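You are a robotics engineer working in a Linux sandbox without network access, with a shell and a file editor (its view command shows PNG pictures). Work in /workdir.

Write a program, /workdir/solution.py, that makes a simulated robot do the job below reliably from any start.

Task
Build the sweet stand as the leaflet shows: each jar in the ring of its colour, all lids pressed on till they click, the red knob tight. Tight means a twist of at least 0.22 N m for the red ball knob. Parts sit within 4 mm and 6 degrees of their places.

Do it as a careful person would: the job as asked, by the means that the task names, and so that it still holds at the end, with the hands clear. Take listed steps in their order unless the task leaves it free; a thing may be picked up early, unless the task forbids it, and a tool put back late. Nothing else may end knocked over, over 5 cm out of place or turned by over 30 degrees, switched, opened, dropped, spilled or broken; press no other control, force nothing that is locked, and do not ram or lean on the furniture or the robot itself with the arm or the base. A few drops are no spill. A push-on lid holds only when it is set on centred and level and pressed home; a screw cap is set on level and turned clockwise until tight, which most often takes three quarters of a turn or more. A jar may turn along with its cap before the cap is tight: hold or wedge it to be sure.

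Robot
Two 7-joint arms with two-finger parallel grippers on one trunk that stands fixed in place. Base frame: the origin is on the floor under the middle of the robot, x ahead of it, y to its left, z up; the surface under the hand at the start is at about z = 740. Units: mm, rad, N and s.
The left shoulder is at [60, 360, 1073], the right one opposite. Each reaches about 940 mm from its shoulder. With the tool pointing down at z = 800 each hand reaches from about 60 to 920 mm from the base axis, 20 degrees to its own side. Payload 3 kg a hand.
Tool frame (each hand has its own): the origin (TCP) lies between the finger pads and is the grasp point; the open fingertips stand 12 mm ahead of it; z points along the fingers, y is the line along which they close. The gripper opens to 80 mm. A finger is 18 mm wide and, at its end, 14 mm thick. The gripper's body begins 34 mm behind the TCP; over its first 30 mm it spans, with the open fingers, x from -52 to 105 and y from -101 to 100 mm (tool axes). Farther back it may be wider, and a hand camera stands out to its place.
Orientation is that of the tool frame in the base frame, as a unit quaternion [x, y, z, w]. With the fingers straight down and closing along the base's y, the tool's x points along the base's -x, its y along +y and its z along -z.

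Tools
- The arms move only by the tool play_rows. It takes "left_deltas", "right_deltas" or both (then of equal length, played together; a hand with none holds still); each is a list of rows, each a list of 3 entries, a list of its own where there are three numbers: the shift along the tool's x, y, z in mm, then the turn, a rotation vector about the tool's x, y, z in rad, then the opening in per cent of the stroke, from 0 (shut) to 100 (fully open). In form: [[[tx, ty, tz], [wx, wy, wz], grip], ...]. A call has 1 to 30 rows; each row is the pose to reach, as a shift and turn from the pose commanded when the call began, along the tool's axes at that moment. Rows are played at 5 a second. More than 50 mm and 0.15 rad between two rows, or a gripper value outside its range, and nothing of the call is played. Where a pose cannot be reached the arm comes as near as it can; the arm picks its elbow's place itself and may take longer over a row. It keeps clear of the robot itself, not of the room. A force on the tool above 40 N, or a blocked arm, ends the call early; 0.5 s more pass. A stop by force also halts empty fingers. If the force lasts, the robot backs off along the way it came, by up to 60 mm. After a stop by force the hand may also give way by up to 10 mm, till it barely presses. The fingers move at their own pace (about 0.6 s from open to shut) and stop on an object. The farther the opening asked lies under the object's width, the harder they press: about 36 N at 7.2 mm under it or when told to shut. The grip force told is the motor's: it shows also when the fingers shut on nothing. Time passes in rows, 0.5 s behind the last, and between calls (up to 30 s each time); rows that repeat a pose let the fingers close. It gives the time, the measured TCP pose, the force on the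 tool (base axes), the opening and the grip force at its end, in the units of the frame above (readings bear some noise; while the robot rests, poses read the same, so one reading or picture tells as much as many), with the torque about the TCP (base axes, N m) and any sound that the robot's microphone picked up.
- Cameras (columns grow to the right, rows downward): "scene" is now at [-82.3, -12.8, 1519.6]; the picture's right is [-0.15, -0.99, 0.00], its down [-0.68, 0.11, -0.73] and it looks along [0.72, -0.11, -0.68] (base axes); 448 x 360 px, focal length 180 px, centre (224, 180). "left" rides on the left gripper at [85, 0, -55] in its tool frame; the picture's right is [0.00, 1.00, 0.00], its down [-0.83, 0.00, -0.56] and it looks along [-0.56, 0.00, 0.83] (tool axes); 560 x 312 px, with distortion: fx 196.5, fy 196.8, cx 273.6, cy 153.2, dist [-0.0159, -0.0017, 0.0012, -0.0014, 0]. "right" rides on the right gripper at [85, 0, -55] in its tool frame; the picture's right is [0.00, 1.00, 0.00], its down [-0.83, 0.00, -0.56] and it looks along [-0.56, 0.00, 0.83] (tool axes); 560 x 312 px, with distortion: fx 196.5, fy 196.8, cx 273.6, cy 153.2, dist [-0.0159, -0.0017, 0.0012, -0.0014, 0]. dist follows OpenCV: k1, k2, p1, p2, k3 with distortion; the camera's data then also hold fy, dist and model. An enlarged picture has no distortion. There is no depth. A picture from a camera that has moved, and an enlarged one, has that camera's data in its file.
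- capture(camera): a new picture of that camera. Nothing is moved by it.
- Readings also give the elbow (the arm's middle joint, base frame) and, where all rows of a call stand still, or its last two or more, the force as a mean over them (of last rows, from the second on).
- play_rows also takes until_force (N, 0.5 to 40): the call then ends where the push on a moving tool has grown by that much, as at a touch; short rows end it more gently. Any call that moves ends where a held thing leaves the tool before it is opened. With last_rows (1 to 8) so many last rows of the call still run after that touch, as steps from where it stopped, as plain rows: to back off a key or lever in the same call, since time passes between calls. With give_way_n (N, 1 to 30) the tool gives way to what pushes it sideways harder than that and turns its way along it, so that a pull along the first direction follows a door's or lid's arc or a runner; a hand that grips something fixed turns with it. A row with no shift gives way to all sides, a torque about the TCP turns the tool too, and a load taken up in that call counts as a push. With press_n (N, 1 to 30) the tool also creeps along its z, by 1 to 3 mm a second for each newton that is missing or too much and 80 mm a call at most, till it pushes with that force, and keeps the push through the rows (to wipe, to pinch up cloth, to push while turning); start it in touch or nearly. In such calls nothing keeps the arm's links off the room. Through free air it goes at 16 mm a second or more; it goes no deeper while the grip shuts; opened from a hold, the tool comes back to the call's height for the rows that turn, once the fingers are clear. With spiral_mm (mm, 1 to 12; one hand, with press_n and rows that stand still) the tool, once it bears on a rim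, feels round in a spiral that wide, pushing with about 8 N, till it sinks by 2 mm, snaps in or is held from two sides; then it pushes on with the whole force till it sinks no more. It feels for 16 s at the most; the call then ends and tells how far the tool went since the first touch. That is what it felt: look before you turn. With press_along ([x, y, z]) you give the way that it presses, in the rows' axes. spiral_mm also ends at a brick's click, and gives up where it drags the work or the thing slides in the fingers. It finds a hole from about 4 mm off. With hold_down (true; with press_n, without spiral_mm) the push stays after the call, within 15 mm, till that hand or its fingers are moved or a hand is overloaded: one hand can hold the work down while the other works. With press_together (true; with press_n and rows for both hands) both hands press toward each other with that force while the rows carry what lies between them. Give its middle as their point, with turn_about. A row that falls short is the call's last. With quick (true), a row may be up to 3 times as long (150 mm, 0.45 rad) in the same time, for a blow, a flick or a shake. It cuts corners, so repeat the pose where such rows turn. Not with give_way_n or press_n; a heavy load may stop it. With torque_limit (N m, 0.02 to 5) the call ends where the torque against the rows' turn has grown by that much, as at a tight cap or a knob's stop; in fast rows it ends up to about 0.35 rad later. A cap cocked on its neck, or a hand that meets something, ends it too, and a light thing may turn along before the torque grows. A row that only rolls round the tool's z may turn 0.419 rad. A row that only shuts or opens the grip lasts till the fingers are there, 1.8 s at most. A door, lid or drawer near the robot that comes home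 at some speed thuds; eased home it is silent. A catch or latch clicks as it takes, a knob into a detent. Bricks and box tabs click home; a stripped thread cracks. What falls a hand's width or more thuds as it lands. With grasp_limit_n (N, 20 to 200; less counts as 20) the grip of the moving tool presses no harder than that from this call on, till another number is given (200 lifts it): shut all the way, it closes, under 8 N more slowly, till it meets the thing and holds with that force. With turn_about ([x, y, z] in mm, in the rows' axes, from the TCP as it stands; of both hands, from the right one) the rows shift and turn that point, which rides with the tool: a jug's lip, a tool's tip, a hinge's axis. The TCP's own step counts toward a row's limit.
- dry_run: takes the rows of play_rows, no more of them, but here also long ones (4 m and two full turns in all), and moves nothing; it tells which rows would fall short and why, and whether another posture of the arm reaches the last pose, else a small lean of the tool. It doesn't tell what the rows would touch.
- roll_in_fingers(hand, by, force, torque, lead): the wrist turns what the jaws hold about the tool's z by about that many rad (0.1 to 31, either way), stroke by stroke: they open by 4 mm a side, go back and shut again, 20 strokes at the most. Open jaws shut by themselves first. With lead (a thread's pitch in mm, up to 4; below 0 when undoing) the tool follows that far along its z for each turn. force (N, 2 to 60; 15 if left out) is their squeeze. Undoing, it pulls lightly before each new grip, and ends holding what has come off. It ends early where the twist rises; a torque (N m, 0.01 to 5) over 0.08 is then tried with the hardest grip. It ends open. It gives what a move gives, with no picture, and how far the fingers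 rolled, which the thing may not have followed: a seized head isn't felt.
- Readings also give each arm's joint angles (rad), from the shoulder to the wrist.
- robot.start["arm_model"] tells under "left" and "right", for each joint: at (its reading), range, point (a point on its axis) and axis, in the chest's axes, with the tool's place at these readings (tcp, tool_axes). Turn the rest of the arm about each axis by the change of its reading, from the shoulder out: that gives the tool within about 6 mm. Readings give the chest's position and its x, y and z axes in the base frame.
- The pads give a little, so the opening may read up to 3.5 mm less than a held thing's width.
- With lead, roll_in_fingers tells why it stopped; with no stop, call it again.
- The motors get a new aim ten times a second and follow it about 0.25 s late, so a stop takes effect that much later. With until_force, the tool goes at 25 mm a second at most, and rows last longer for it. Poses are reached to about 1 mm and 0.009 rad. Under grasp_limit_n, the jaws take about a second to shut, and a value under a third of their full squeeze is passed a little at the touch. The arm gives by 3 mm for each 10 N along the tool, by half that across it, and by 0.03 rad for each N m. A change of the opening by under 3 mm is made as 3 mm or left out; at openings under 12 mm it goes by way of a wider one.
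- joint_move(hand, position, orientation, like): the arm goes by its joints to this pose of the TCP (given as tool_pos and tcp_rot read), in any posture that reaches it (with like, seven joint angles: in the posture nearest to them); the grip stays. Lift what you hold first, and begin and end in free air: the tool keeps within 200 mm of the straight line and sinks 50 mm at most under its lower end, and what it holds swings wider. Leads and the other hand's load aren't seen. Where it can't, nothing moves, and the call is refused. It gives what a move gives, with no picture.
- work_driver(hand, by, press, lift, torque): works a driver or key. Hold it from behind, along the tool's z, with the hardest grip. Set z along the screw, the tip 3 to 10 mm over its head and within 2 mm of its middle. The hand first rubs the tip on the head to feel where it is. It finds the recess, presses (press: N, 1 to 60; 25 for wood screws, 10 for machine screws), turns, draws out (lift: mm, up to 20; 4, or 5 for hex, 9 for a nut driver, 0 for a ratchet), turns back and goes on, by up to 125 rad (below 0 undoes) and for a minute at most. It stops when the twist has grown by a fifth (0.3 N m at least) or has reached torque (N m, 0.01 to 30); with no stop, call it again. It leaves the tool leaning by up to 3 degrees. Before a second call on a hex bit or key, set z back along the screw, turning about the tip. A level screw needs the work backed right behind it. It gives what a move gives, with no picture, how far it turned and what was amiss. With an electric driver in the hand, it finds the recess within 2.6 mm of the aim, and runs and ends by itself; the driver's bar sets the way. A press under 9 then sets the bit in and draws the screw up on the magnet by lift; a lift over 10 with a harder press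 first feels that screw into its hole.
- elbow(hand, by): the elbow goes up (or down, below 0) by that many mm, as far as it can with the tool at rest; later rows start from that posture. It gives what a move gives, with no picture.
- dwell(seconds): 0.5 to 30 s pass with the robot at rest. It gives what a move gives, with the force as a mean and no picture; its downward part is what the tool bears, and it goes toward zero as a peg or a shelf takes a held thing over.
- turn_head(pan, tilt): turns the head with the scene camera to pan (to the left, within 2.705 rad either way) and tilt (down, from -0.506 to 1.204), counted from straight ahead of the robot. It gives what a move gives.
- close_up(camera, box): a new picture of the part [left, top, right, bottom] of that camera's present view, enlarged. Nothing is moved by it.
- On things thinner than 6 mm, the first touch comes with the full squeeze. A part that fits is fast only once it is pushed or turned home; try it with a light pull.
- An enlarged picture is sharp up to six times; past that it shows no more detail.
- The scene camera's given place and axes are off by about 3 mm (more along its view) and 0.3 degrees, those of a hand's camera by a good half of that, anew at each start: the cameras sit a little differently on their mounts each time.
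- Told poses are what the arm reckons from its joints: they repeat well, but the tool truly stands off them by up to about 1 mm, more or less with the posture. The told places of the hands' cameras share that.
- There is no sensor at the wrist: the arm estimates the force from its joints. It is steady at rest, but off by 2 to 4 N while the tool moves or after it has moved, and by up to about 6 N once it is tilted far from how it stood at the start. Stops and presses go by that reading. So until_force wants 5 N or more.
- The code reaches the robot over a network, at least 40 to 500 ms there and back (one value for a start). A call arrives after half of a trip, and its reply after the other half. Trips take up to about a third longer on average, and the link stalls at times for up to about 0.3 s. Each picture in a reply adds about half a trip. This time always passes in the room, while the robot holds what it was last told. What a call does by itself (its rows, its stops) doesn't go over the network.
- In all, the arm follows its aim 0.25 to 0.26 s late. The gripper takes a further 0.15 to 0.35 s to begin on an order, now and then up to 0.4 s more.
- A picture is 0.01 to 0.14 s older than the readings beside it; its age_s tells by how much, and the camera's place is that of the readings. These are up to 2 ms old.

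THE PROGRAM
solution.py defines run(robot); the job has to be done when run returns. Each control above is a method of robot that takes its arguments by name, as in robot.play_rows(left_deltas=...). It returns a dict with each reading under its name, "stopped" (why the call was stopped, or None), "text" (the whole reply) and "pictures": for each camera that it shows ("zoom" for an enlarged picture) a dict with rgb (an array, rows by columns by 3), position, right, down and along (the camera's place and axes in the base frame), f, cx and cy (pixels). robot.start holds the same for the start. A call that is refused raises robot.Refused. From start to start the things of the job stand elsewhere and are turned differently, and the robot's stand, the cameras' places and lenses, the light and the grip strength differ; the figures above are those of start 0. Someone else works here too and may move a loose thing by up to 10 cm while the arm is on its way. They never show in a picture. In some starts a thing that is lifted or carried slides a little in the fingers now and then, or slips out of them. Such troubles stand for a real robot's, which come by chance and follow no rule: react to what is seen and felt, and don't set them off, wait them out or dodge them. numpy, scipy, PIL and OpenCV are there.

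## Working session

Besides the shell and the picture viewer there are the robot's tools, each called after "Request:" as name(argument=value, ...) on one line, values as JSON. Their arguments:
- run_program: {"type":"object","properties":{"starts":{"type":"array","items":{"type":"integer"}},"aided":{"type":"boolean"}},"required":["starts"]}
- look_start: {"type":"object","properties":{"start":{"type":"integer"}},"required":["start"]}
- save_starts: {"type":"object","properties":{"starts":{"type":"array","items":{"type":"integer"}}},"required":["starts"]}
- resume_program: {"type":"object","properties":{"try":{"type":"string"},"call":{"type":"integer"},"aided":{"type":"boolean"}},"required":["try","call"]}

Start 0 reads:
time: 0.0
left_tool_pos: [506.7, 179.0, 1016.9]
left_tcp_rot: [0.001, 1.0, 0.0, 0.0]
left_wrist_force: [0.0, 0.0, 0.0]
left_wrist_torque: [0.0, 0.0, 0.0]
left_opening: 80.0
left_finger_force: 0.1
left_joint angles: [0.293, -0.129, 0.091, 2.367, 0.016, 0.902, 0.374]
left_elbow: [97.0, 341.0, 1396.9]
right_tool_pos: [605.9, -349.9, 1039.6]
right_tcp_rot: [0.0, 1.0, 0.0, 0.0]
right_wrist_force: [0.0, 0.0, 0.0]
right_wrist_torque: [0.0, 0.0, 0.0]
right_opening: 80.0
right_finger_force: 0.1
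right_joint angles: [0.024, 0.026, -0.007, 2.121, 0.0, 0.995, 0.019]
right_elbow: [150.9, -358.0, 1387.0]
chest position: [0.1, 0.1, 1072.8]
chest axes: [[1.0, 0.0, 0.0], [0.0, 1.0, 0.0], [0.0, 0.0, 1.0]]
head pan, tilt: [-0.155, 0.754]
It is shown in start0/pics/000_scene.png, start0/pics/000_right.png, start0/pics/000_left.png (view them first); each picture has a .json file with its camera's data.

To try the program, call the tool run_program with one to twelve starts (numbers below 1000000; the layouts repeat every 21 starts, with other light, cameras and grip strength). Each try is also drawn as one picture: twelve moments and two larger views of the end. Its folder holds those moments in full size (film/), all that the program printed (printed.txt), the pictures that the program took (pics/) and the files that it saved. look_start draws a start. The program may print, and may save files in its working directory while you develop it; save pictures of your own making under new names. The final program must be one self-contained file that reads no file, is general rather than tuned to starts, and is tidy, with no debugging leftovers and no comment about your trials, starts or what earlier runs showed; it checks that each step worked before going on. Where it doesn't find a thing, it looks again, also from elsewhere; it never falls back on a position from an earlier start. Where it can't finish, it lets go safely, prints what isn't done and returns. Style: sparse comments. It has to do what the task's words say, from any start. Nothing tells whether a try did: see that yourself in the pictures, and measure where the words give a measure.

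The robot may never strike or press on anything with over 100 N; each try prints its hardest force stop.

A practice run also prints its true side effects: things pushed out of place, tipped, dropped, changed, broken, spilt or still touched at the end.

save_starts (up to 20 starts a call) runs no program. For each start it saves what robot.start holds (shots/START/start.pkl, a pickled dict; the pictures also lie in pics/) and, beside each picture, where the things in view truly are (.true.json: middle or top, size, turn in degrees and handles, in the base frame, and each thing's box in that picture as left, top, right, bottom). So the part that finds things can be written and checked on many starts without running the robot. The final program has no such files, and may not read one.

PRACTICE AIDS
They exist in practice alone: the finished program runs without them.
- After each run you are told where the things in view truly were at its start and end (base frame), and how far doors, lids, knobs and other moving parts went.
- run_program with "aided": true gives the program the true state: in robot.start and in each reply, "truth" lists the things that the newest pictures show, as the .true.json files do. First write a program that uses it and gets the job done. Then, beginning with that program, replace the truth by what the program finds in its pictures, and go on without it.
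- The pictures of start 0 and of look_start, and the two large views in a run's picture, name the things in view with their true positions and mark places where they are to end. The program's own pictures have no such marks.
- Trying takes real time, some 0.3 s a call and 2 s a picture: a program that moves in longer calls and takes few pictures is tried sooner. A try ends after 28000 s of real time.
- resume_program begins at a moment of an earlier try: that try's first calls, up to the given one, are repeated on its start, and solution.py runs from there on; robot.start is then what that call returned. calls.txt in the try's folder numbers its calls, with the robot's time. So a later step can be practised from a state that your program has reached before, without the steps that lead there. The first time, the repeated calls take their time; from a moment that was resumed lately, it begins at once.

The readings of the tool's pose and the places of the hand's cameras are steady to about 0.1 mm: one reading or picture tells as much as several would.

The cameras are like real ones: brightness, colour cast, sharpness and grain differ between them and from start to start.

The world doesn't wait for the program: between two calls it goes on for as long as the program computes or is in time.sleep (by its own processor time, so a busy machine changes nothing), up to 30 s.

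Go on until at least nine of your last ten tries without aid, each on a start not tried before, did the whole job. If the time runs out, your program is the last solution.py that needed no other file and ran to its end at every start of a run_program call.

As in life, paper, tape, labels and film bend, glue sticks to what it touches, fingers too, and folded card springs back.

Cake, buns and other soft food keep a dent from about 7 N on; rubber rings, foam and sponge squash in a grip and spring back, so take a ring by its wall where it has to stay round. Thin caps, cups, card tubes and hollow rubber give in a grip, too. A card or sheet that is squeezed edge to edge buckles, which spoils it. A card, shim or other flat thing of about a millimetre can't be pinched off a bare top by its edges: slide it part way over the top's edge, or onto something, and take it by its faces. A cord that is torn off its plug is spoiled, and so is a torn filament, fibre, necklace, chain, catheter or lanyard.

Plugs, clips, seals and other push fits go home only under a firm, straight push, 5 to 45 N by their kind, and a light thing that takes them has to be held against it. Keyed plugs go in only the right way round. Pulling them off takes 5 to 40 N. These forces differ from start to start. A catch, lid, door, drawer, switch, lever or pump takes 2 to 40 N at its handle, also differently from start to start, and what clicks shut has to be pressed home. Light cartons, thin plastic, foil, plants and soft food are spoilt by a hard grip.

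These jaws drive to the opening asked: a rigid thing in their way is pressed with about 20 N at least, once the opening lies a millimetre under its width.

View /workdir/start0/pics/000_scene.png

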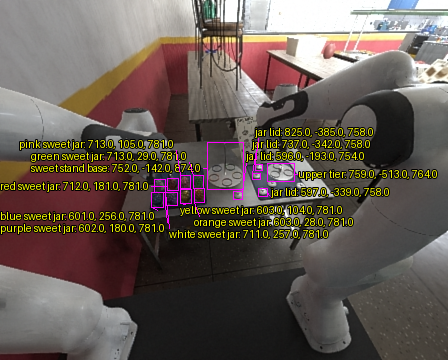

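View /workdir/start0/pics/000_right.png

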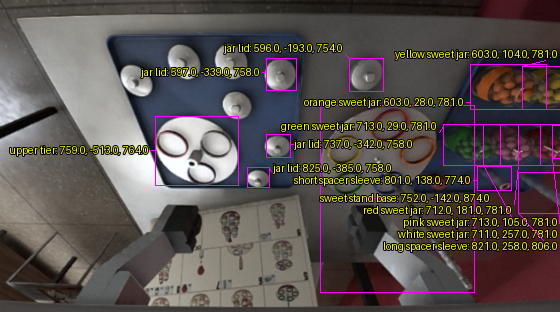

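View /workdir/start0/pics/000_left.png

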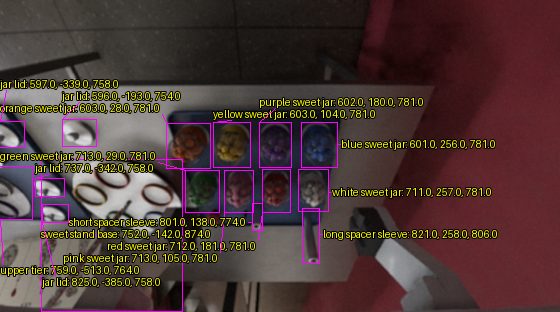

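```bash
cd /workdir; find . -type f | head -50; for f in start0/pics/*.json; do echo $f; cat $f; echo; done; nproc; free -g; python3 -V; python3 -c "import cv2, numpy, scipy; print(cv2.__version__, numpy.__version__, scipy.__version__)"
```

```text
./start0/pics/000_scene.png
./start0/pics/000_left.json
./start0/pics/000_left.png
./start0/pics/000_scene.json
./start0/pics/000_right.png
./start0/pics/000_right.json
start0/pics/000_left.json
{"position": [421.5, 178.9, 1071.5], "right": [0.0006, 1.0, 0.0002], "down": [0.8269, -0.0006, 0.5622], "along": [0.5622, -0.0001, -0.827], "f": 196.5, "cx": 273.6, "cy": 153.2, "fy": 196.8, "dist": [-0.0159, -0.0017, 0.0012, -0.0014, 0], "model": "radial", "age_s": 0.039}
start0/pics/000_right.json
{"position": [521.1, -349.8, 1094.3], "right": [0.0004, 1.0, 0.0005], "down": [0.8269, -0.0006, 0.5624], "along": [0.5624, 0.0002, -0.8269], "f": 196.5, "cx": 273.6, "cy": 153.2, "fy": 196.8, "dist": [-0.0159, -0.0017, 0.0012, -0.0014, 0], "model": "radial", "age_s": 0.035}
start0/pics/000_scene.json
{"position": [-82.3, -12.8, 1519.6], "right": [-0.1548, -0.9879, 0.0], "down": [-0.6758, 0.1059, -0.7295], "along": [0.7207, -0.1129, -0.684], "f": 179.6, "cx": 224.0, "cy": 180.0, "age_s": 0.039}
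2
               total        used        free      shared  buff/cache   available
Mem:               3           0           3           0           0           3
Swap:              0           0           0
Python 3.13.15
4.12.0 2.3.5 1.16.1
```

Request:
save_starts(starts=[0,1,2,3,4,5,6,7,8,9,10,11,12,13,14,15,16,17,18,19])

```text
shots/0: start.pkl, pics/000_scene.true.json, pics/000_right.true.json, pics/000_left.true.json
shots/1: start.pkl, pics/000_scene.true.json, pics/000_right.true.json, pics/000_left.true.json
shots/2: start.pkl, pics/000_scene.true.json, pics/000_right.true.json, pics/000_left.true.json
shots/3: start.pkl, pics/000_scene.true.json, pics/000_right.true.json, pics/000_left.true.json
shots/4: start.pkl, pics/000_scene.true.json, pics/000_right.true.json, pics/000_left.true.json
shots/5: start.pkl, pics/000_scene.true.json, pics/000_right.true.json, pics/000_left.true.json
shots/6: start.pkl, pics/000_scene.true.json, pics/000_right.true.json, pics/000_left.true.json
shots/7: start.pkl, pics/000_scene.true.json, pics/000_right.true.json, pics/000_left.true.json
shots/8: start.pkl, pics/000_scene.true.json, pics/000_right.true.json, pics/000_left.true.json
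shots/9: start.pkl, pics/000_scene.true.json, pics/000_right.true.json, pics/000_left.true.json
shots/10: start.pkl, pics/000_scene.true.json, pics/000_right.true.json, pics/000_left.true.json
shots/11: start.pkl, pics/000_scene.true.json, pics/000_right.true.json, pics/000_left.true.json
shots/12: start.pkl, pics/000_scene.true.json, pics/000_right.true.json, pics/000_left.true.json
shots/13: start.pkl, pics/000_scene.true.json, pics/000_right.true.json, pics/000_left.true.json
shots/14: start.pkl, pics/000_scene.true.json, pics/000_right.true.json, pics/000_left.true.json
shots/15: start.pkl, pics/000_scene.true.json, pics/000_right.true.json, pics/000_left.true.json
shots/16: start.pkl, pics/000_scene.true.json, pics/000_right.true.json, pics/000_left.true.json
shots/17: start.pkl, pics/000_scene.true.json, pics/000_right.true.json, pics/000_left.true.json
shots/18: start.pkl, pics/000_scene.true.json, pics/000_right.true.json, pics/000_left.true.json
shots/19: start.pkl, pics/000_scene.true.json, pics/000_right.true.json, pics/000_left.true.json
```

Request:
look_start(start=1)

```text
time: 0.0
left_tool_pos: [479.9, 69.8, 1010.2]
left_tcp_rot: [0.0, 1.0, 0.0, 0.0]
left_wrist_force: [0.0, 0.0, 0.0]
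left_wrist_torque: [0.0, 0.0, 0.0]
left_opening: 80.1
left_finger_force: 0.0
left_joint angles: [0.52, -0.037, 0.084, 2.279, 0.003, 0.899, 0.602]
left_elbow: [118.1, 319.0, 1391.9]
right_tool_pos: [478.2, -308.9, 1080.5]
right_tcp_rot: [0.001, 1.0, 0.0, 0.0]
right_wrist_force: [0.0, 0.0, 0.0]
right_wrist_torque: [0.0, 0.0, 0.0]
right_opening: 80.1
right_finger_force: 0.1
right_joint angles: [0.035, -0.391, 0.08, 2.454, 0.035, 1.079, 0.094]
right_elbow: [15.0, -355.1, 1396.1]
chest position: [0.1, -0.1, 1073.1]
chest axes: [[1.0, 0.0, 0.0], [0.0, 1.0, 0.0], [0.0, 0.0, 1.0]]
head pan, tilt: [-0.18, 0.738]
pictures: runs/002_start1/pics/000_scene.png, runs/002_start1/pics/000_right.png, runs/002_start1/pics/000_left.png
```

```bash
cd /workdir; ls shots/0 shots/0/pics; for f in shots/0/pics/*.true.json; do echo $f; python3 -c "
import json,sys
d=json.load(open('$f'))
if isinstance(d,dict):
    for k,v in d.items(): print(k,v)
else:
    for x in d: print(x)
"; done; python3 -c "
import pickle
d=pickle.load(open('shots/0/start.pkl','rb'))
for k,v in d.items():
    if k!='pictures': print(k,':',v)
print({k:{kk:(vv.shape if hasattr(vv,'shape') else vv) for kk,vv in v.items()} for k,v in d['pictures'].items()})
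"
```

```text
shots/0:
pics
start.pkl

shots/0/pics:
000_left.json
000_left.png
000_left.true.json
000_right.json
000_right.png
000_right.true.json
000_scene.json
000_scene.png
000_scene.true.json
shots/0/pics/000_left.true.json
time_s 0.0
things [{'name': 'sweet stand base', 'centre': [752.0, -142.0, 874.0], 'size': [224.0, 224.0, 269.0], 'yaw': -90.0, 'tilt': 0, 'foot_top_z': [740.0, 1009.0], 'box': [41, 159, 182, 311]}, {'name': 'red sweet jar', 'centre': [712.0, 181.0, 781.0], 'size': [54.0, 54.0, 75.0], 'yaw': 108.0, 'tilt': 0, 'foot_top_z': [744.0, 819.0], 'box': [262, 169, 290, 212]}, {'name': 'yellow sweet jar', 'centre': [603.0, 104.0, 781.0], 'size': [54.0, 54.0, 75.0], 'yaw': 27.0, 'tilt': 0, 'foot_top_z': [744.0, 819.0], 'box': [213, 122, 250, 167]}, {'name': 'green sweet jar', 'centre': [713.0, 29.0, 781.0], 'size': [54.0, 54.0, 75.0], 'yaw': 13.0, 'tilt': 0, 'foot_top_z': [744.0, 819.0], 'box': [185, 170, 219, 212]}, {'name': 'blue sweet jar', 'centre': [601.0, 256.0, 781.0], 'size': [54.0, 54.0, 75.0], 'yaw': 13.0, 'tilt': 0, 'foot_top_z': [744.0, 819.0], 'box': [301, 122, 337, 167]}, {'name': 'orange sweet jar', 'centre': [603.0, 28.0, 781.0], 'size': [54.0, 54.0, 75.0], 'yaw': 89.0, 'tilt': 0, 'foot_top_z': [744.0, 819.0], 'box': [166, 123, 210, 168]}, {'name': 'pink sweet jar', 'centre': [713.0, 105.0, 781.0], 'size': [54.0, 54.0, 75.0], 'yaw': -174.0, 'tilt': 0, 'foot_top_z': [744.0, 819.0], 'box': [224, 170, 253, 212]}, {'name': 'purple sweet jar', 'centre': [602.0, 180.0, 781.0], 'size': [54.0, 54.0, 75.0], 'yaw': -112.0, 'tilt': 0, 'foot_top_z': [744.0, 819.0], 'box': [259, 122, 291, 167]}, {'name': 'white sweet jar', 'centre': [711.0, 257.0, 781.0], 'size': [54.0, 54.0, 75.0], 'yaw': 176.0, 'tilt': 0, 'foot_top_z': [744.0, 819.0], 'box': [298, 169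, 328, 211]}, {'name': 'long spacer sleeve', 'centre': [821.0, 258.0, 806.0], 'size': [20.0, 20.0, 125.0], 'yaw': 0.0, 'tilt': 0, 'foot_top_z': [744.0, 869.0], 'box': [302, 208, 319, 263]}, {'name': 'short spacer sleeve', 'centre': [801.0, 138.0, 774.0], 'size': [20.0, 20.0, 60.0], 'yaw': -143.0, 'tilt': 0, 'foot_top_z': [744.0, 804.0], 'box': [252, 203, 262, 230]}, {'name': 'upper tier', 'centre': [759.0, -513.0, 764.0], 'size': [172.0, 172.0, 40.0], 'yaw': -90.0, 'tilt': 0, 'foot_top_z': [744.0, 784.0], 'box': [-25, 166, 32, 219]}, {'name': 'jar lid', 'centre': [596.0, -193.0, 754.0], 'size': [51.0, 51.0, 28.0], 'yaw': 94.0, 'tilt': 0, 'foot_top_z': [740.0, 768.0], 'box': [62, 119, 96, 146]}, {'name': 'jar lid', 'centre': [597.0, -339.0, 758.0], 'size': [51.0, 51.0, 28.0], 'yaw': -96.0, 'tilt': 0, 'foot_top_z': [744.0, 772.0], 'box': [-12, 121, 24, 147]}, {'name': 'jar lid', 'centre': [737.0, -342.0, 758.0], 'size': [51.0, 51.0, 28.0], 'yaw': 0.0, 'tilt': 0, 'foot_top_z': [744.0, 772.0], 'box': [35, 178, 64, 196]}, {'name': 'jar lid', 'centre': [825.0, -385.0, 758.0], 'size': [51.0, 51.0, 28.0], 'yaw': -86.0, 'tilt': 0, 'foot_top_z': [744.0, 772.0], 'box': [42, 204, 68, 222]}]
shots/0/pics/000_right.true.json
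time_s 0.0
things [{'name': 'sweet stand base', 'centre': [752.0, -142.0, 874.0], 'size': [224.0, 224.0, 269.0], 'yaw': -90.0, 'tilt': 0, 'foot_top_z': [740.0, 1009.0], 'box': [320, 105, 474, 292]}, {'name': 'red sweet jar', 'centre': [712.0, 181.0, 781.0], 'size': [54.0, 54.0, 75.0], 'yaw': 108.0, 'tilt': 0, 'foot_top_z': [744.0, 819.0], 'box': [518, 124, 568, 165]}, {'name': 'yellow sweet jar', 'centre': [603.0, 104.0, 781.0], 'size': [54.0, 54.0, 75.0], 'yaw': 27.0, 'tilt': 0, 'foot_top_z': [744.0, 819.0], 'box': [522, 66, 568, 109]}, {'name': 'green sweet jar', 'centre': [713.0, 29.0, 781.0], 'size': [54.0, 54.0, 75.0], 'yaw': 13.0, 'tilt': 0, 'foot_top_z': [744.0, 819.0], 'box': [443, 124, 500, 165]}, {'name': 'blue sweet jar', 'centre': [601.0, 256.0, 781.0], 'size': [54.0, 54.0, 75.0], 'yaw': 13.0, 'tilt': 0, 'foot_top_z': [744.0, 819.0]}, {'name': 'orange sweet jar', 'centre': [603.0, 28.0, 781.0], 'size': [54.0, 54.0, 75.0], 'yaw': 89.0, 'tilt': 0, 'foot_top_z': [744.0, 819.0], 'box': [470, 64, 546, 109]}, {'name': 'pink sweet jar', 'centre': [713.0, 105.0, 781.0], 'size': [54.0, 54.0, 75.0], 'yaw': -174.0, 'tilt': 0, 'foot_top_z': [744.0, 819.0], 'box': [483, 124, 540, 165]}, {'name': 'purple sweet jar', 'centre': [602.0, 180.0, 781.0], 'size': [54.0, 54.0, 75.0], 'yaw': -112.0, 'tilt': 0, 'foot_top_z': [744.0, 819.0]}, {'name': 'white sweet jar', 'centre': [711.0, 257.0, 781.0], 'size': [54.0, 54.0, 75.0], 'yaw': 176.0, 'tilt': 0, 'foot_top_z': [744.0, 819.0], 'box': [552, 125, 568, 158]}, {'name': 'long spacer sleeve', 'centre': [821.0, 258.0, 806.0], 'size': [20.0, 20.0, 125.0], 'yaw': 0.0, 'tilt': 0, 'foot_top_z': [744.0, 869.0], 'box': [518, 172, 568, 213]}, {'name': 'short spacer sleeve', 'centre': [801.0, 138.0, 774.0], 'size': [20.0, 20.0, 60.0], 'yaw':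 -143.0, 'tilt': 0, 'foot_top_z': [744.0, 804.0], 'box': [477, 166, 511, 190]}, {'name': 'upper tier', 'centre': [759.0, -513.0, 764.0], 'size': [172.0, 172.0, 40.0], 'yaw': -90.0, 'tilt': 0, 'foot_top_z': [744.0, 784.0], 'box': [155, 116, 238, 185]}, {'name': 'jar lid', 'centre': [596.0, -193.0, 754.0], 'size': [51.0, 51.0, 28.0], 'yaw': 94.0, 'tilt': 0, 'foot_top_z': [740.0, 768.0], 'box': [349, 58, 383, 91]}, {'name': 'jar lid', 'centre': [597.0, -339.0, 758.0], 'size': [51.0, 51.0, 28.0], 'yaw': -96.0, 'tilt': 0, 'foot_top_z': [744.0, 772.0], 'box': [266, 58, 296, 90]}, {'name': 'jar lid', 'centre': [737.0, -342.0, 758.0], 'size': [51.0, 51.0, 28.0], 'yaw': 0.0, 'tilt': 0, 'foot_top_z': [744.0, 772.0], 'box': [266, 134, 290, 157]}, {'name': 'jar lid', 'centre': [825.0, -385.0, 758.0], 'size': [51.0, 51.0, 28.0], 'yaw': -86.0, 'tilt': 0, 'foot_top_z': [744.0, 772.0], 'box': [247, 167, 269, 187]}]
shots/0/pics/000_scene.true.json
time_s 0.0
things [{'name': 'sweet stand base', 'centre': [752.0, -142.0, 874.0], 'size': [224.0, 224.0, 269.0], 'yaw': -90.0, 'tilt': 0, 'foot_top_z': [740.0, 1009.0], 'box': [207, 142, 243, 189]}, {'name': 'red sweet jar', 'centre': [712.0, 181.0, 781.0], 'size': [54.0, 54.0, 75.0], 'yaw': 108.0, 'tilt': 0, 'foot_top_z': [744.0, 819.0], 'box': [167, 178, 178, 190]}, {'name': 'yellow sweet jar', 'centre': [603.0, 104.0, 781.0], 'size': [54.0, 54.0, 75.0], 'yaw': 27.0, 'tilt': 0, 'foot_top_z': [744.0, 819.0], 'box': [180, 189, 191, 203]}, {'name': 'green sweet jar', 'centre': [713.0, 29.0, 781.0], 'size': [54.0, 54.0, 75.0], 'yaw': 13.0, 'tilt': 0, 'foot_top_z': [744.0, 819.0], 'box': [193, 175, 203, 188]}, {'name': 'blue sweet jar', 'centre': [601.0, 256.0, 781.0], 'size': [54.0, 54.0, 75.0], 'yaw': 13.0, 'tilt': 0, 'foot_top_z': [744.0, 819.0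], 'box': [151, 192, 163, 207]}, {'name': 'orange sweet jar', 'centre': [603.0, 28.0, 781.0], 'size': [54.0, 54.0, 75.0], 'yaw': 89.0, 'tilt': 0, 'foot_top_z': [744.0, 819.0], 'box': [194, 188, 204, 202]}, {'name': 'pink sweet jar', 'centre': [713.0, 105.0, 781.0], 'size': [54.0, 54.0, 75.0], 'yaw': -174.0, 'tilt': 0, 'foot_top_z': [744.0, 819.0], 'box': [180, 175, 190, 188]}, {'name': 'purple sweet jar', 'centre': [602.0, 180.0, 781.0], 'size': [54.0, 54.0, 75.0], 'yaw': -112.0, 'tilt': 0, 'foot_top_z': [744.0, 819.0], 'box': [165, 192, 177, 205]}, {'name': 'white sweet jar', 'centre': [711.0, 257.0, 781.0], 'size': [54.0, 54.0, 75.0], 'yaw': 176.0, 'tilt': 0, 'foot_top_z': [744.0, 819.0], 'box': [154, 179, 165, 192]}, {'name': 'long spacer sleeve', 'centre': [821.0, 258.0, 806.0], 'size': [20.0, 20.0, 125.0], 'yaw': 0.0, 'tilt': 0, 'foot_top_z': [744.0, 869.0]}, {'name': 'short spacer sleeve', 'centre': [801.0, 138.0, 774.0], 'size': [20.0, 20.0, 60.0], 'yaw': -143.0, 'tilt': 0, 'foot_top_z': [744.0, 804.0]}, {'name': 'upper tier', 'centre': [759.0, -513.0, 764.0], 'size': [172.0, 172.0, 40.0], 'yaw': -90.0, 'tilt': 0, 'foot_top_z': [744.0, 784.0], 'box': [267, 163, 294, 181]}, {'name': 'jar lid', 'centre': [596.0, -193.0, 754.0], 'size': [51.0, 51.0, 28.0], 'yaw': 94.0, 'tilt': 0, 'foot_top_z': [740.0, 768.0], 'box': [233, 191, 242, 199]}, {'name': 'jar lid', 'centre': [597.0, -339.0, 758.0], 'size': [51.0, 51.0, 28.0], 'yaw': -96.0, 'tilt': 0, 'foot_top_z': [744.0, 772.0], 'box': [258, 188, 267, 196]}, {'name': 'jar lid', 'centre': [737.0, -342.0, 758.0], 'size': [51.0, 51.0, 28.0], 'yaw': 0.0, 'tilt': 0, 'foot_top_z': [744.0, 772.0], 'box': [252, 173, 260, 179]}, {'name': 'jar lid', 'centre': [825.0, -385.0, 758.0], 'size': [51.0, 51.0, 28.0], 'yaw': -86.0, 'tilt':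 0, 'foot_top_z': [744.0, 772.0], 'box': [255, 164, 262, 170]}]
stopped : None
text : time: 0.0
left_tool_pos: [506.7, 179.0, 1016.9]
left_tcp_rot: [0.001, 1.0, 0.0, 0.0]
left_wrist_force: [0.0, 0.0, 0.0]
left_wrist_torque: [0.0, 0.0, 0.0]
left_opening: 80.0
left_finger_force: 0.1
left_joint angles: [0.293, -0.129, 0.091, 2.367, 0.016, 0.902, 0.374]
left_elbow: [97.0, 341.0, 1396.9]
right_tool_pos: [605.9, -349.9, 1039.6]
right_tcp_rot: [0.0, 1.0, 0.0, 0.0]
right_wrist_force: [0.0, 0.0, 0.0]
right_wrist_torque: [0.0, 0.0, 0.0]
right_opening: 80.0
right_finger_force: 0.1
right_joint angles: [0.024, 0.026, -0.007, 2.121, 0.0, 0.995, 0.019]
right_elbow: [150.9, -358.0, 1387.0]
chest position: [0.1, 0.1, 1072.8]
chest axes: [[1.0, 0.0, 0.0], [0.0, 1.0, 0.0], [0.0, 0.0, 1.0]]
head pan, tilt: [-0.155, 0.754]
time : 0.0
left_tool_pos : [506.7, 179.0, 1016.9]
left_tcp_rot : [0.001, 1.0, 0.0, 0.0]
left_wrist_force : [0.0, 0.0, 0.0]
left_wrist_torque : [0.0, 0.0, 0.0]
left_opening : 80.0
left_finger_force : 0.1
left_joint angles : [0.293, -0.129, 0.091, 2.367, 0.016, 0.902, 0.374]
left_elbow : [97.0, 341.0, 1396.9]
right_tool_pos : [605.9, -349.9, 1039.6]
right_tcp_rot : [0.0, 1.0, 0.0, 0.0]
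right_wrist_force : [0.0, 0.0, 0.0]
right_wrist_torque : [0.0, 0.0, 0.0]
right_opening : 80.0
right_finger_force : 0.1
right_joint angles : [0.024, 0.026, -0.007, 2.121, 0.0, 0.995, 0.019]
right_elbow : [150.9, -358.0, 1387.0]
chest position : [0.1, 0.1, 1072.8]
chest axes : [[1.0, 0.0, 0.0], [0.0, 1.0, 0.0], [0.0, 0.0, 1.0]]
head pan, tilt : [-0.155, 0.754]
arm_model : {'left': {'at': [0.29322, -0.12863, 0.09111, 2.36702, 0.01518, 0.90251, 0.37333], 'range': [[-2.86234, 2.86234], [-1.72788, 1.72788], [-2.86234, 2.86234], [0.10472, 3.03687], [-2.86234, 2.86234], [-0.57596, 3.12414], [-3.64774, 2.07694]], 'point': [[60.0, 360.0, 0.0], [60.0, 360.0, 0.0], [21.2, 371.7, 313.4], [97.0, 341.0, 323.9], [424.7, 210.9, 150.8], [424.7, 210.9, 150.8], [506.6, 178.7, 43.9]], 'axis': [[0.0, 0.0, -1.0], [0.289, 0.9573, 0.0], [0.1228, -0.0371, -0.9917], [0.3742, 0.9273, 0.0117], [-0.7307, 0.2871, 0.6194], [0.3655, 0.9308, -0.0002], [-0.0001, 0.0003, 1.0]], 'slides': [False, False, False, False, False, False, False], 'tcp': [506.7, 178.7, -56.1], 'tool_axes': [[-1.0, 0.0009, -0.0001], [0.0009, 1.0, -0.0003], [0.0001, -0.0003, -1.0]]}, 'right': {'at': [0.02496, 0.02705, -0.00646, 2.1197, 0.0, 0.99431, 0.01902], 'range': [[-2.86234, 2.86234], [-1.72788, 1.72788], [-2.86234, 2.86234], [0.10472, 3.03687], [-2.86234, 2.86234], [-0.57596, 3.12414], [-3.64774, 2.07694]], 'point': [[60.0, -360.0, 0.0], [60.0, -360.0, 0.0], [68.5, -359.8, 315.9], [151.0, -358.3, 313.7], [517.9, -351.5, 173.7], [517.9, -351.5, 173.7], [605.9, -349.9, 66.8]], 'axis': [[0.0, 0.0, 1.0], [-0.025, 0.9997, 0.0], [0.027, 0.0007, 0.9996], [-0.0185, 0.9998, -0.0002], [0.8385, 0.0154, -0.5446], [-0.0186, 0.9998, -0.0002], [0.0005, -0.0002, -1.0]], 'slides': [False, False, False, False, False, False, False], 'tcp': [606.0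, -349.9, -33.2], 'tool_axes': [[-1.0, 0.0004, -0.0005], [0.0004, 1.0, -0.0002], [0.0005, -0.0002, -1.0]]}}
{'scene': {'position': (3,), 'right': (3,), 'down': (3,), 'along': (3,), 'f': 179.6, 'cx': 224.0, 'cy': 180.0, 'age_s': 0.039, 'rgb': (360, 448, 3)}, 'right': {'position': (3,), 'right': (3,), 'down': (3,), 'along': (3,), 'f': 196.5, 'cx': 273.6, 'cy': 153.2, 'fy': 196.8, 'dist': (5,), 'model': 'radial', 'age_s': 0.035, 'rgb': (312, 560, 3)}, 'left': {'position': (3,), 'right': (3,), 'down': (3,), 'along': (3,), 'f': 196.5, 'cx': 273.6, 'cy': 153.2, 'fy': 196.8, 'dist': (5,), 'model': 'radial', 'age_s': 0.039, 'rgb': (312, 560, 3)}}
```

View /workdir/runs/002_start1/pics/000_scene.png

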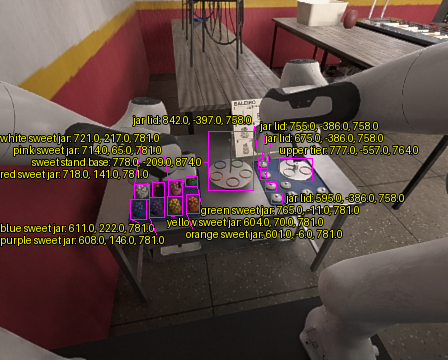

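View /workdir/runs/002_start1/pics/000_right.png

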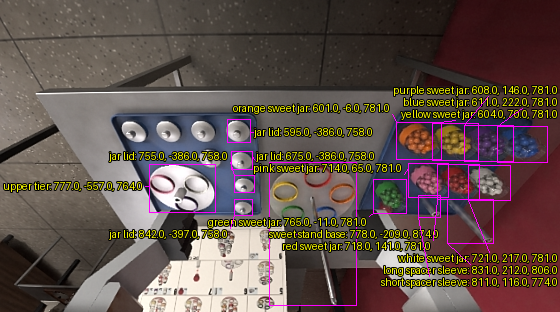

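```bash
cd /workdir; mkdir -p tmp; cat > tmp/sheet.py <<'E'
import cv2,numpy as np,pickle,json
for cam,n in (('right',3),('left',3),('scene',4)):
    ims=[]
    for s in range(12):
        d=pickle.load(open(f'shots/{s}/start.pkl','rb'))
        im=d['pictures'][cam]['rgb'][...,::-1].copy()
        cv2.putText(im,str(s),(5,20),0,0.7,(0,255,0),2)
        ims.append(im)
    rows=[np.hstack(ims[i:i+n]) for i in range(0,12,n)]
    cv2.imwrite(f'tmp/sheet_{cam}.png',np.vstack(rows))
for s in range(20):
    th={}
    for cam in ('scene','left','right'):
        for t in json.load(open(f'shots/{s}/pics/000_{cam}.true.json'))['things']:
            th[(t['name'],tuple(t['centre']))]=t
    d=pickle.load(open(f'shots/{s}/start.pkl','rb'))
    print('--',s,d['left_tool_pos'],d['right_tool_pos'],d['chest position'], d['pictures']['scene']['f'],d['pictures']['left']['f'],d['pictures']['right']['f'])
    print('; '.join(f"{t['name'].replace(' sweet jar','')} {[int(x) for x in t['centre']]}" + (f" y{t['yaw']:.0f}" if t['name'] in('upper tier','sweet stand base') else '') for t in th.values()))
E
python3 tmp/sheet.py
```

```text
-- 0 [506.7, 179.0, 1016.9] [605.9, -349.9, 1039.6] [0.1, 0.1, 1072.8] 179.6 196.5 196.5
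sweet stand base [752, -142, 874] y-90; red [712, 181, 781]; yellow [603, 104, 781]; green [713, 29, 781]; blue [601, 256, 781]; orange [603, 28, 781]; pink [713, 105, 781]; purple [602, 180, 781]; white [711, 257, 781]; long spacer sleeve [821, 258, 806]; short spacer sleeve [801, 138, 774]; upper tier [759, -513, 764] y-90; jar lid [596, -193, 754]; jar lid [597, -339, 758]; jar lid [737, -342, 758]; jar lid [825, -385, 758]
-- 1 [479.9, 69.8, 1010.2] [478.2, -308.9, 1080.5] [0.1, -0.1, 1073.1] 231.9 196.5 196.5
sweet stand base [778, -209, 874] y-93; red [718, 141, 781]; yellow [604, 70, 781]; green [765, -11, 781]; blue [611, 222, 781]; orange [601, -6, 781]; pink [714, 65, 781]; purple [608, 146, 781]; white [721, 217, 781]; long spacer sleeve [831, 212, 806]; short spacer sleeve [811, 116, 774]; upper tier [777, -557, 764] y-90; jar lid [595, -386, 758]; jar lid [675, -386, 758]; jar lid [755, -386, 758]; jar lid [842, -397, 758]
-- 2 [606.9, 188.8, 1002.9] [589.9, -318.8, 1000.9] [0.0, -0.0, 1073.0] 183.7 196.5 196.5
sweet stand base [723, -204, 874] y-91; red [820, 140, 781]; yellow [611, 70, 781]; green [719, -9, 781]; blue [616, 222, 781]; orange [609, -6, 781]; pink [693, 119, 781]; purple [614, 146, 781]; white [726, 219, 781]; long spacer sleeve [836, 216, 806]; short spacer sleeve [789, 66, 774]; upper tier [774, -569, 764] y-94; jar lid [561, -131, 754]; jar lid [643, -387, 758]; jar lid [764, -397, 758]; jar lid [844, -402, 758]
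-- 3 [525.0, 139.7, 1047.2] [558.0, -271.1, 1016.3] [0.1, 0.0, 1073.1] 197.5 196.5 196.5
sweet stand base [750, -199, 874] y-95; red [726, 152, 781]; yellow [611, 83, 781]; green [717, 0, 781]; blue [620, 235, 781]; orange [607, 7, 781]; pink [721, 76, 781]; purple [616, 159, 781]; white [730, 228, 781]; long spacer sleeve [840, 221, 806]; short spacer sleeve [797, 178, 774]; upper tier [779, -559, 764] y-89; jar lid [555, -249, 754]; jar lid [673, -390, 758]; jar lid [750, -413, 758]; jar lid [833, -387, 758]
-- 4 [484.5, 190.9, 1098.4] [555.1, -270.0, 1092.6] [-0.0, -0.1, 1073.0] 196.1 196.5 196.5
sweet stand base [767, -153, 874] y-90; red [730, 197, 781]; yellow [623, 118, 781]; green [827, 188, 781]; blue [618, 270, 781]; orange [625, 42, 781]; pink [746, 63, 781]; purple [620, 194, 781]; white [728, 273, 781]; long spacer sleeve [838, 277, 806]; short spacer sleeve [843, 125, 774]; upper tier [771, -507, 764] y-88; jar lid [583, -343, 758]; jar lid [663, -340, 758]; jar lid [743, -337, 758]; jar lid [823, -334, 758]
-- 5 [625.8, 268.1, 1010.6] [540.6, -223.6, 1097.3] [0.2, 0.0, 1072.9] 208.8 196.5 196.5
sweet stand base [732, -143, 874] y-92; red [689, 259, 781]; yellow [605, 112, 781]; green [715, 36, 781]; blue [605, 264, 781]; orange [605, 36, 781]; pink [686, 161, 781]; purple [605, 188, 781]; white [792, 201, 781]; long spacer sleeve [825, 264, 806]; short spacer sleeve [787, 130, 774]; upper tier [760, -510, 764] y-89; jar lid [574, -195, 754]; jar lid [600, -347, 758]; jar lid [734, -340, 758]; jar lid [814, -338, 758]
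-- 6 [621.6, 132.7, 1019.7] [421.7, -306.8, 1032.9] [0.1, -0.0, 1073.1] 172.1 196.5 196.5
sweet stand base [751, -199, 874] y-88; red [718, 157, 781]; yellow [609, 79, 781]; green [720, 5, 781]; blue [607, 231, 781]; orange [610, 3, 781]; pink [719, 81, 781]; purple [608, 155, 781]; white [717, 233, 781]; long spacer sleeve [827, 234, 806]; short spacer sleeve [844, 150, 774]; upper tier [789, -559, 764] y-84; jar lid [584, -247, 754]; jar lid [670, -400, 758]; jar lid [750, -391, 758]; jar lid [829, -383, 758]
-- 7 [495.5, 147.3, 1006.5] [445.1, -278.2, 1010.1] [0.1, -0.0, 1073.0] 222.3 196.5 196.5
sweet stand base [757, -191, 874] y-86; red [717, 147, 781]; yellow [560, -94, 777]; green [716, -5, 781]; blue [591, 203, 781]; orange [606, -4, 781]; pink [716, 71, 781]; purple [621, 103, 781]; white [718, 223, 781]; long spacer sleeve [828, 222, 806]; short spacer sleeve [826, 17, 774]; upper tier [778, -571, 764] y-91; jar lid [581, -286, 754]; jar lid [680, -398, 758]; jar lid [760, -400, 758]; jar lid [840, -402, 758]
-- 8 [543.6, 136.6, 1091.1] [588.3, -375.5, 1068.4] [0.2, -0.1, 1073.2] 188.9 196.5 196.5
sweet stand base [789, -195, 874] y-86; red [797, 145, 781]; yellow [662, 86, 781]; green [764, 1, 781]; blue [675, 238, 781]; orange [655, 11, 781]; pink [771, 76, 781]; purple [668, 162, 781]; white [785, 228, 781]; long spacer sleeve [894, 218, 806]; short spacer sleeve [886, 129, 774]; upper tier [838, -555, 764] y-86; jar lid [607, -236, 754]; jar lid [725, -391, 758]; jar lid [805, -386, 758]; jar lid [873, -420, 758]
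-- 9 [472.1, 223.1, 1043.9] [487.3, -226.2, 1098.3] [-0.1, -0.1, 1073.1] 220.3 196.5 196.5
sweet stand base [763, -138, 874] y-87; red [719, 218, 781]; yellow [629, 110, 781]; green [719, 66, 781]; blue [609, 294, 781]; orange [585, -129, 777]; pink [719, 142, 781]; purple [609, 218, 781]; white [719, 294, 781]; long spacer sleeve [829, 293, 806]; short spacer sleeve [825, 90, 774]; upper tier [788, -500, 764] y-85; jar lid [593, -345, 758]; jar lid [672, -338, 758]; jar lid [753, -349, 758]; jar lid [832, -325, 758]
-- 10 [601.3, 129.7, 1101.8] [522.4, -287.1, 1062.7] [0.0, -0.1, 1073.1] 229.9 196.5 196.5
sweet stand base [768, -216, 874] y-89; red [686, 138, 781]; yellow [605, 62, 781]; green [715, -14, 781]; blue [683, 221, 781]; orange [557, -226, 777]; pink [715, 62, 781]; purple [589, 224, 781]; white [820, 144, 781]; long spacer sleeve [825, 214, 806]; short spacer sleeve [829, 267, 770]; upper tier [764, -566, 764] y-90; jar lid [587, -122, 754]; jar lid [598, -389, 758]; jar lid [731, -432, 758]; jar lid [798, -434, 758]
-- 11 [606.1, 176.6, 1035.1] [457.5, -324.1, 1070.4] [0.1, -0.1, 1072.8] 175.6 196.5 196.5
sweet stand base [728, -202, 874] y-97; red [804, 141, 781]; yellow [602, 67, 781]; green [715, -4, 781]; blue [595, 219, 781]; orange [605, -9, 781]; pink [712, 72, 781]; purple [599, 143, 781]; white [705, 224, 781]; long spacer sleeve [815, 228, 806]; short spacer sleeve [822, 76, 774]; upper tier [780, -567, 764] y-91; jar lid [590, -398, 758]; jar lid [680, -394, 758]; jar lid [760, -395, 758]; jar lid [840, -396, 758]
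-- 12 [666.8, 184.4, 1007.2] [478.6, -366.8, 1003.2] [0.1, -0.0, 1073.0] 205.5 196.5 196.5
sweet stand base [743, -209, 874] y-86; red [839, 140, 781]; yellow [605, 62, 781]; green [715, -14, 781]; blue [605, 214, 781]; orange [605, -14, 781]; pink [715, 62, 781]; purple [605, 138, 781]; white [754, 161, 781]; long spacer sleeve [825, 214, 806]; short spacer sleeve [683, 127, 774]; upper tier [759, -579, 764] y-96; jar lid [596, -390, 758]; jar lid [564, -187, 754]; jar lid [755, -407, 758]; jar lid [835, -416, 758]
-- 13 [517.4, 148.6, 1038.4] [494.6, -315.9, 1035.7] [-0.0, 0.1, 1073.0] 170.2 196.5 196.5
sweet stand base [714, -204, 874] y-92; red [700, 122, 781]; yellow [605, 62, 781]; green [715, -14, 781]; blue [605, 214, 781]; orange [605, -14, 781]; pink [800, 133, 781]; purple [605, 138, 781]; white [715, 214, 781]; long spacer sleeve [825, 214, 806]; short spacer sleeve [798, 267, 770]; upper tier [754, -562, 764] y-93; jar lid [543, -277, 754]; jar lid [543, -195, 754]; jar lid [741, -390, 758]; jar lid [810, -435, 758]
-- 14 [664.7, 200.4, 1002.6] [520.4, -277.2, 1072.2] [-0.0, 0.0, 1073.0] 200.7 196.5 196.5
sweet stand base [725, -195, 874] y-88; red [721, 139, 781]; yellow [606, 71, 781]; green [710, -13, 781]; blue [617, 223, 781]; orange [601, -5, 781]; pink [716, 63, 781]; purple [612, 147, 781]; white [727, 215, 781]; long spacer sleeve [836, 207, 806]; short spacer sleeve [842, 120, 774]; upper tier [758, -566, 764] y-90; jar lid [554, -244, 754]; jar lid [655, -395, 758]; jar lid [721, -386, 758]; jar lid [815, -394, 758]
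-- 15 [511.4, 186.5, 1080.7] [501.1, -347.0, 997.4] [-0.0, 0.0, 1072.9] 195.6 196.5 196.5
sweet stand base [785, -189, 874] y-91; red [779, 145, 781]; yellow [670, 67, 781]; green [781, -7, 781]; blue [668, 219, 781]; orange [671, -9, 781]; pink [780, 69, 781]; purple [669, 143, 781]; white [778, 221, 781]; long spacer sleeve [888, 222, 806]; short spacer sleeve [875, 87, 774]; upper tier [809, -574, 764] y-94; jar lid [640, -390, 758]; jar lid [720, -396, 758]; jar lid [802, -415, 758]; jar lid [886, -438, 758]
-- 16 [586.4, 134.2, 1068.8] [469.2, -252.0, 1017.6] [-0.0, 0.1, 1073.0] 224.4 196.5 196.5
sweet stand base [732, -215, 874] y-90; red [724, 138, 781]; yellow [611, 67, 781]; green [824, -4, 781]; blue [617, 218, 781]; orange [609, -9, 781]; pink [738, 54, 781]; purple [614, 142, 781]; white [727, 214, 781]; long spacer sleeve [837, 210, 806]; short spacer sleeve [801, 109, 774]; upper tier [777, -557, 764] y-90; jar lid [545, -239, 754]; jar lid [675, -386, 758]; jar lid [755, -386, 758]; jar lid [823, -375, 758]
-- 17 [558.4, 158.1, 1017.6] [499.8, -291.5, 1042.0] [0.0, 0.0, 1073.0] 178.0 196.5 196.5
sweet stand base [784, -207, 874] y-89; red [717, 146, 781]; yellow [611, 65, 781]; green [724, -6, 781]; blue [705, 231, 781]; orange [614, -11, 781]; pink [721, 70, 781]; purple [629, 184, 781]; white [836, 141, 781]; long spacer sleeve [824, 227, 806]; short spacer sleeve [827, 42, 774]; upper tier [770, -559, 764] y-93; jar lid [610, -195, 754]; jar lid [676, -384, 758]; jar lid [755, -387, 758]; jar lid [835, -412, 758]
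-- 18 [504.8, 112.2, 1031.1] [597.4, -285.4, 1088.8] [0.1, 0.1, 1073.1] 181.2 196.5 196.5
sweet stand base [758, -164, 874] y-89; red [715, 188, 781]; yellow [605, 112, 781]; green [715, 36, 781]; blue [605, 264, 781]; orange [550, -224, 777]; pink [715, 112, 781]; purple [605, 188, 781]; white [715, 264, 781]; long spacer sleeve [825, 264, 806]; short spacer sleeve [810, 184, 774]; upper tier [760, -508, 764] y-90; jar lid [577, -337, 758]; jar lid [657, -337, 758]; jar lid [737, -337, 758]; jar lid [817, -336, 758]
-- 19 [648.5, 187.2, 1038.9] [435.8, -290.9, 1045.8] [-0.1, -0.1, 1073.0] 205.4 196.5 196.5
sweet stand base [773, -209, 874] y-92; red [776, 137, 781]; yellow [659, 72, 781]; green [761, -14, 781]; blue [674, 224, 781]; orange [652, -3, 781]; pink [769, 62, 781]; purple [667, 148, 781]; white [783, 213, 781]; long spacer sleeve [893, 202, 806]; short spacer sleeve [833, 20, 774]; upper tier [809, -575, 764] y-91; jar lid [602, -305, 754]; jar lid [709, -402, 758]; jar lid [789, -403, 758]; jar lid [869, -405, 758]
```

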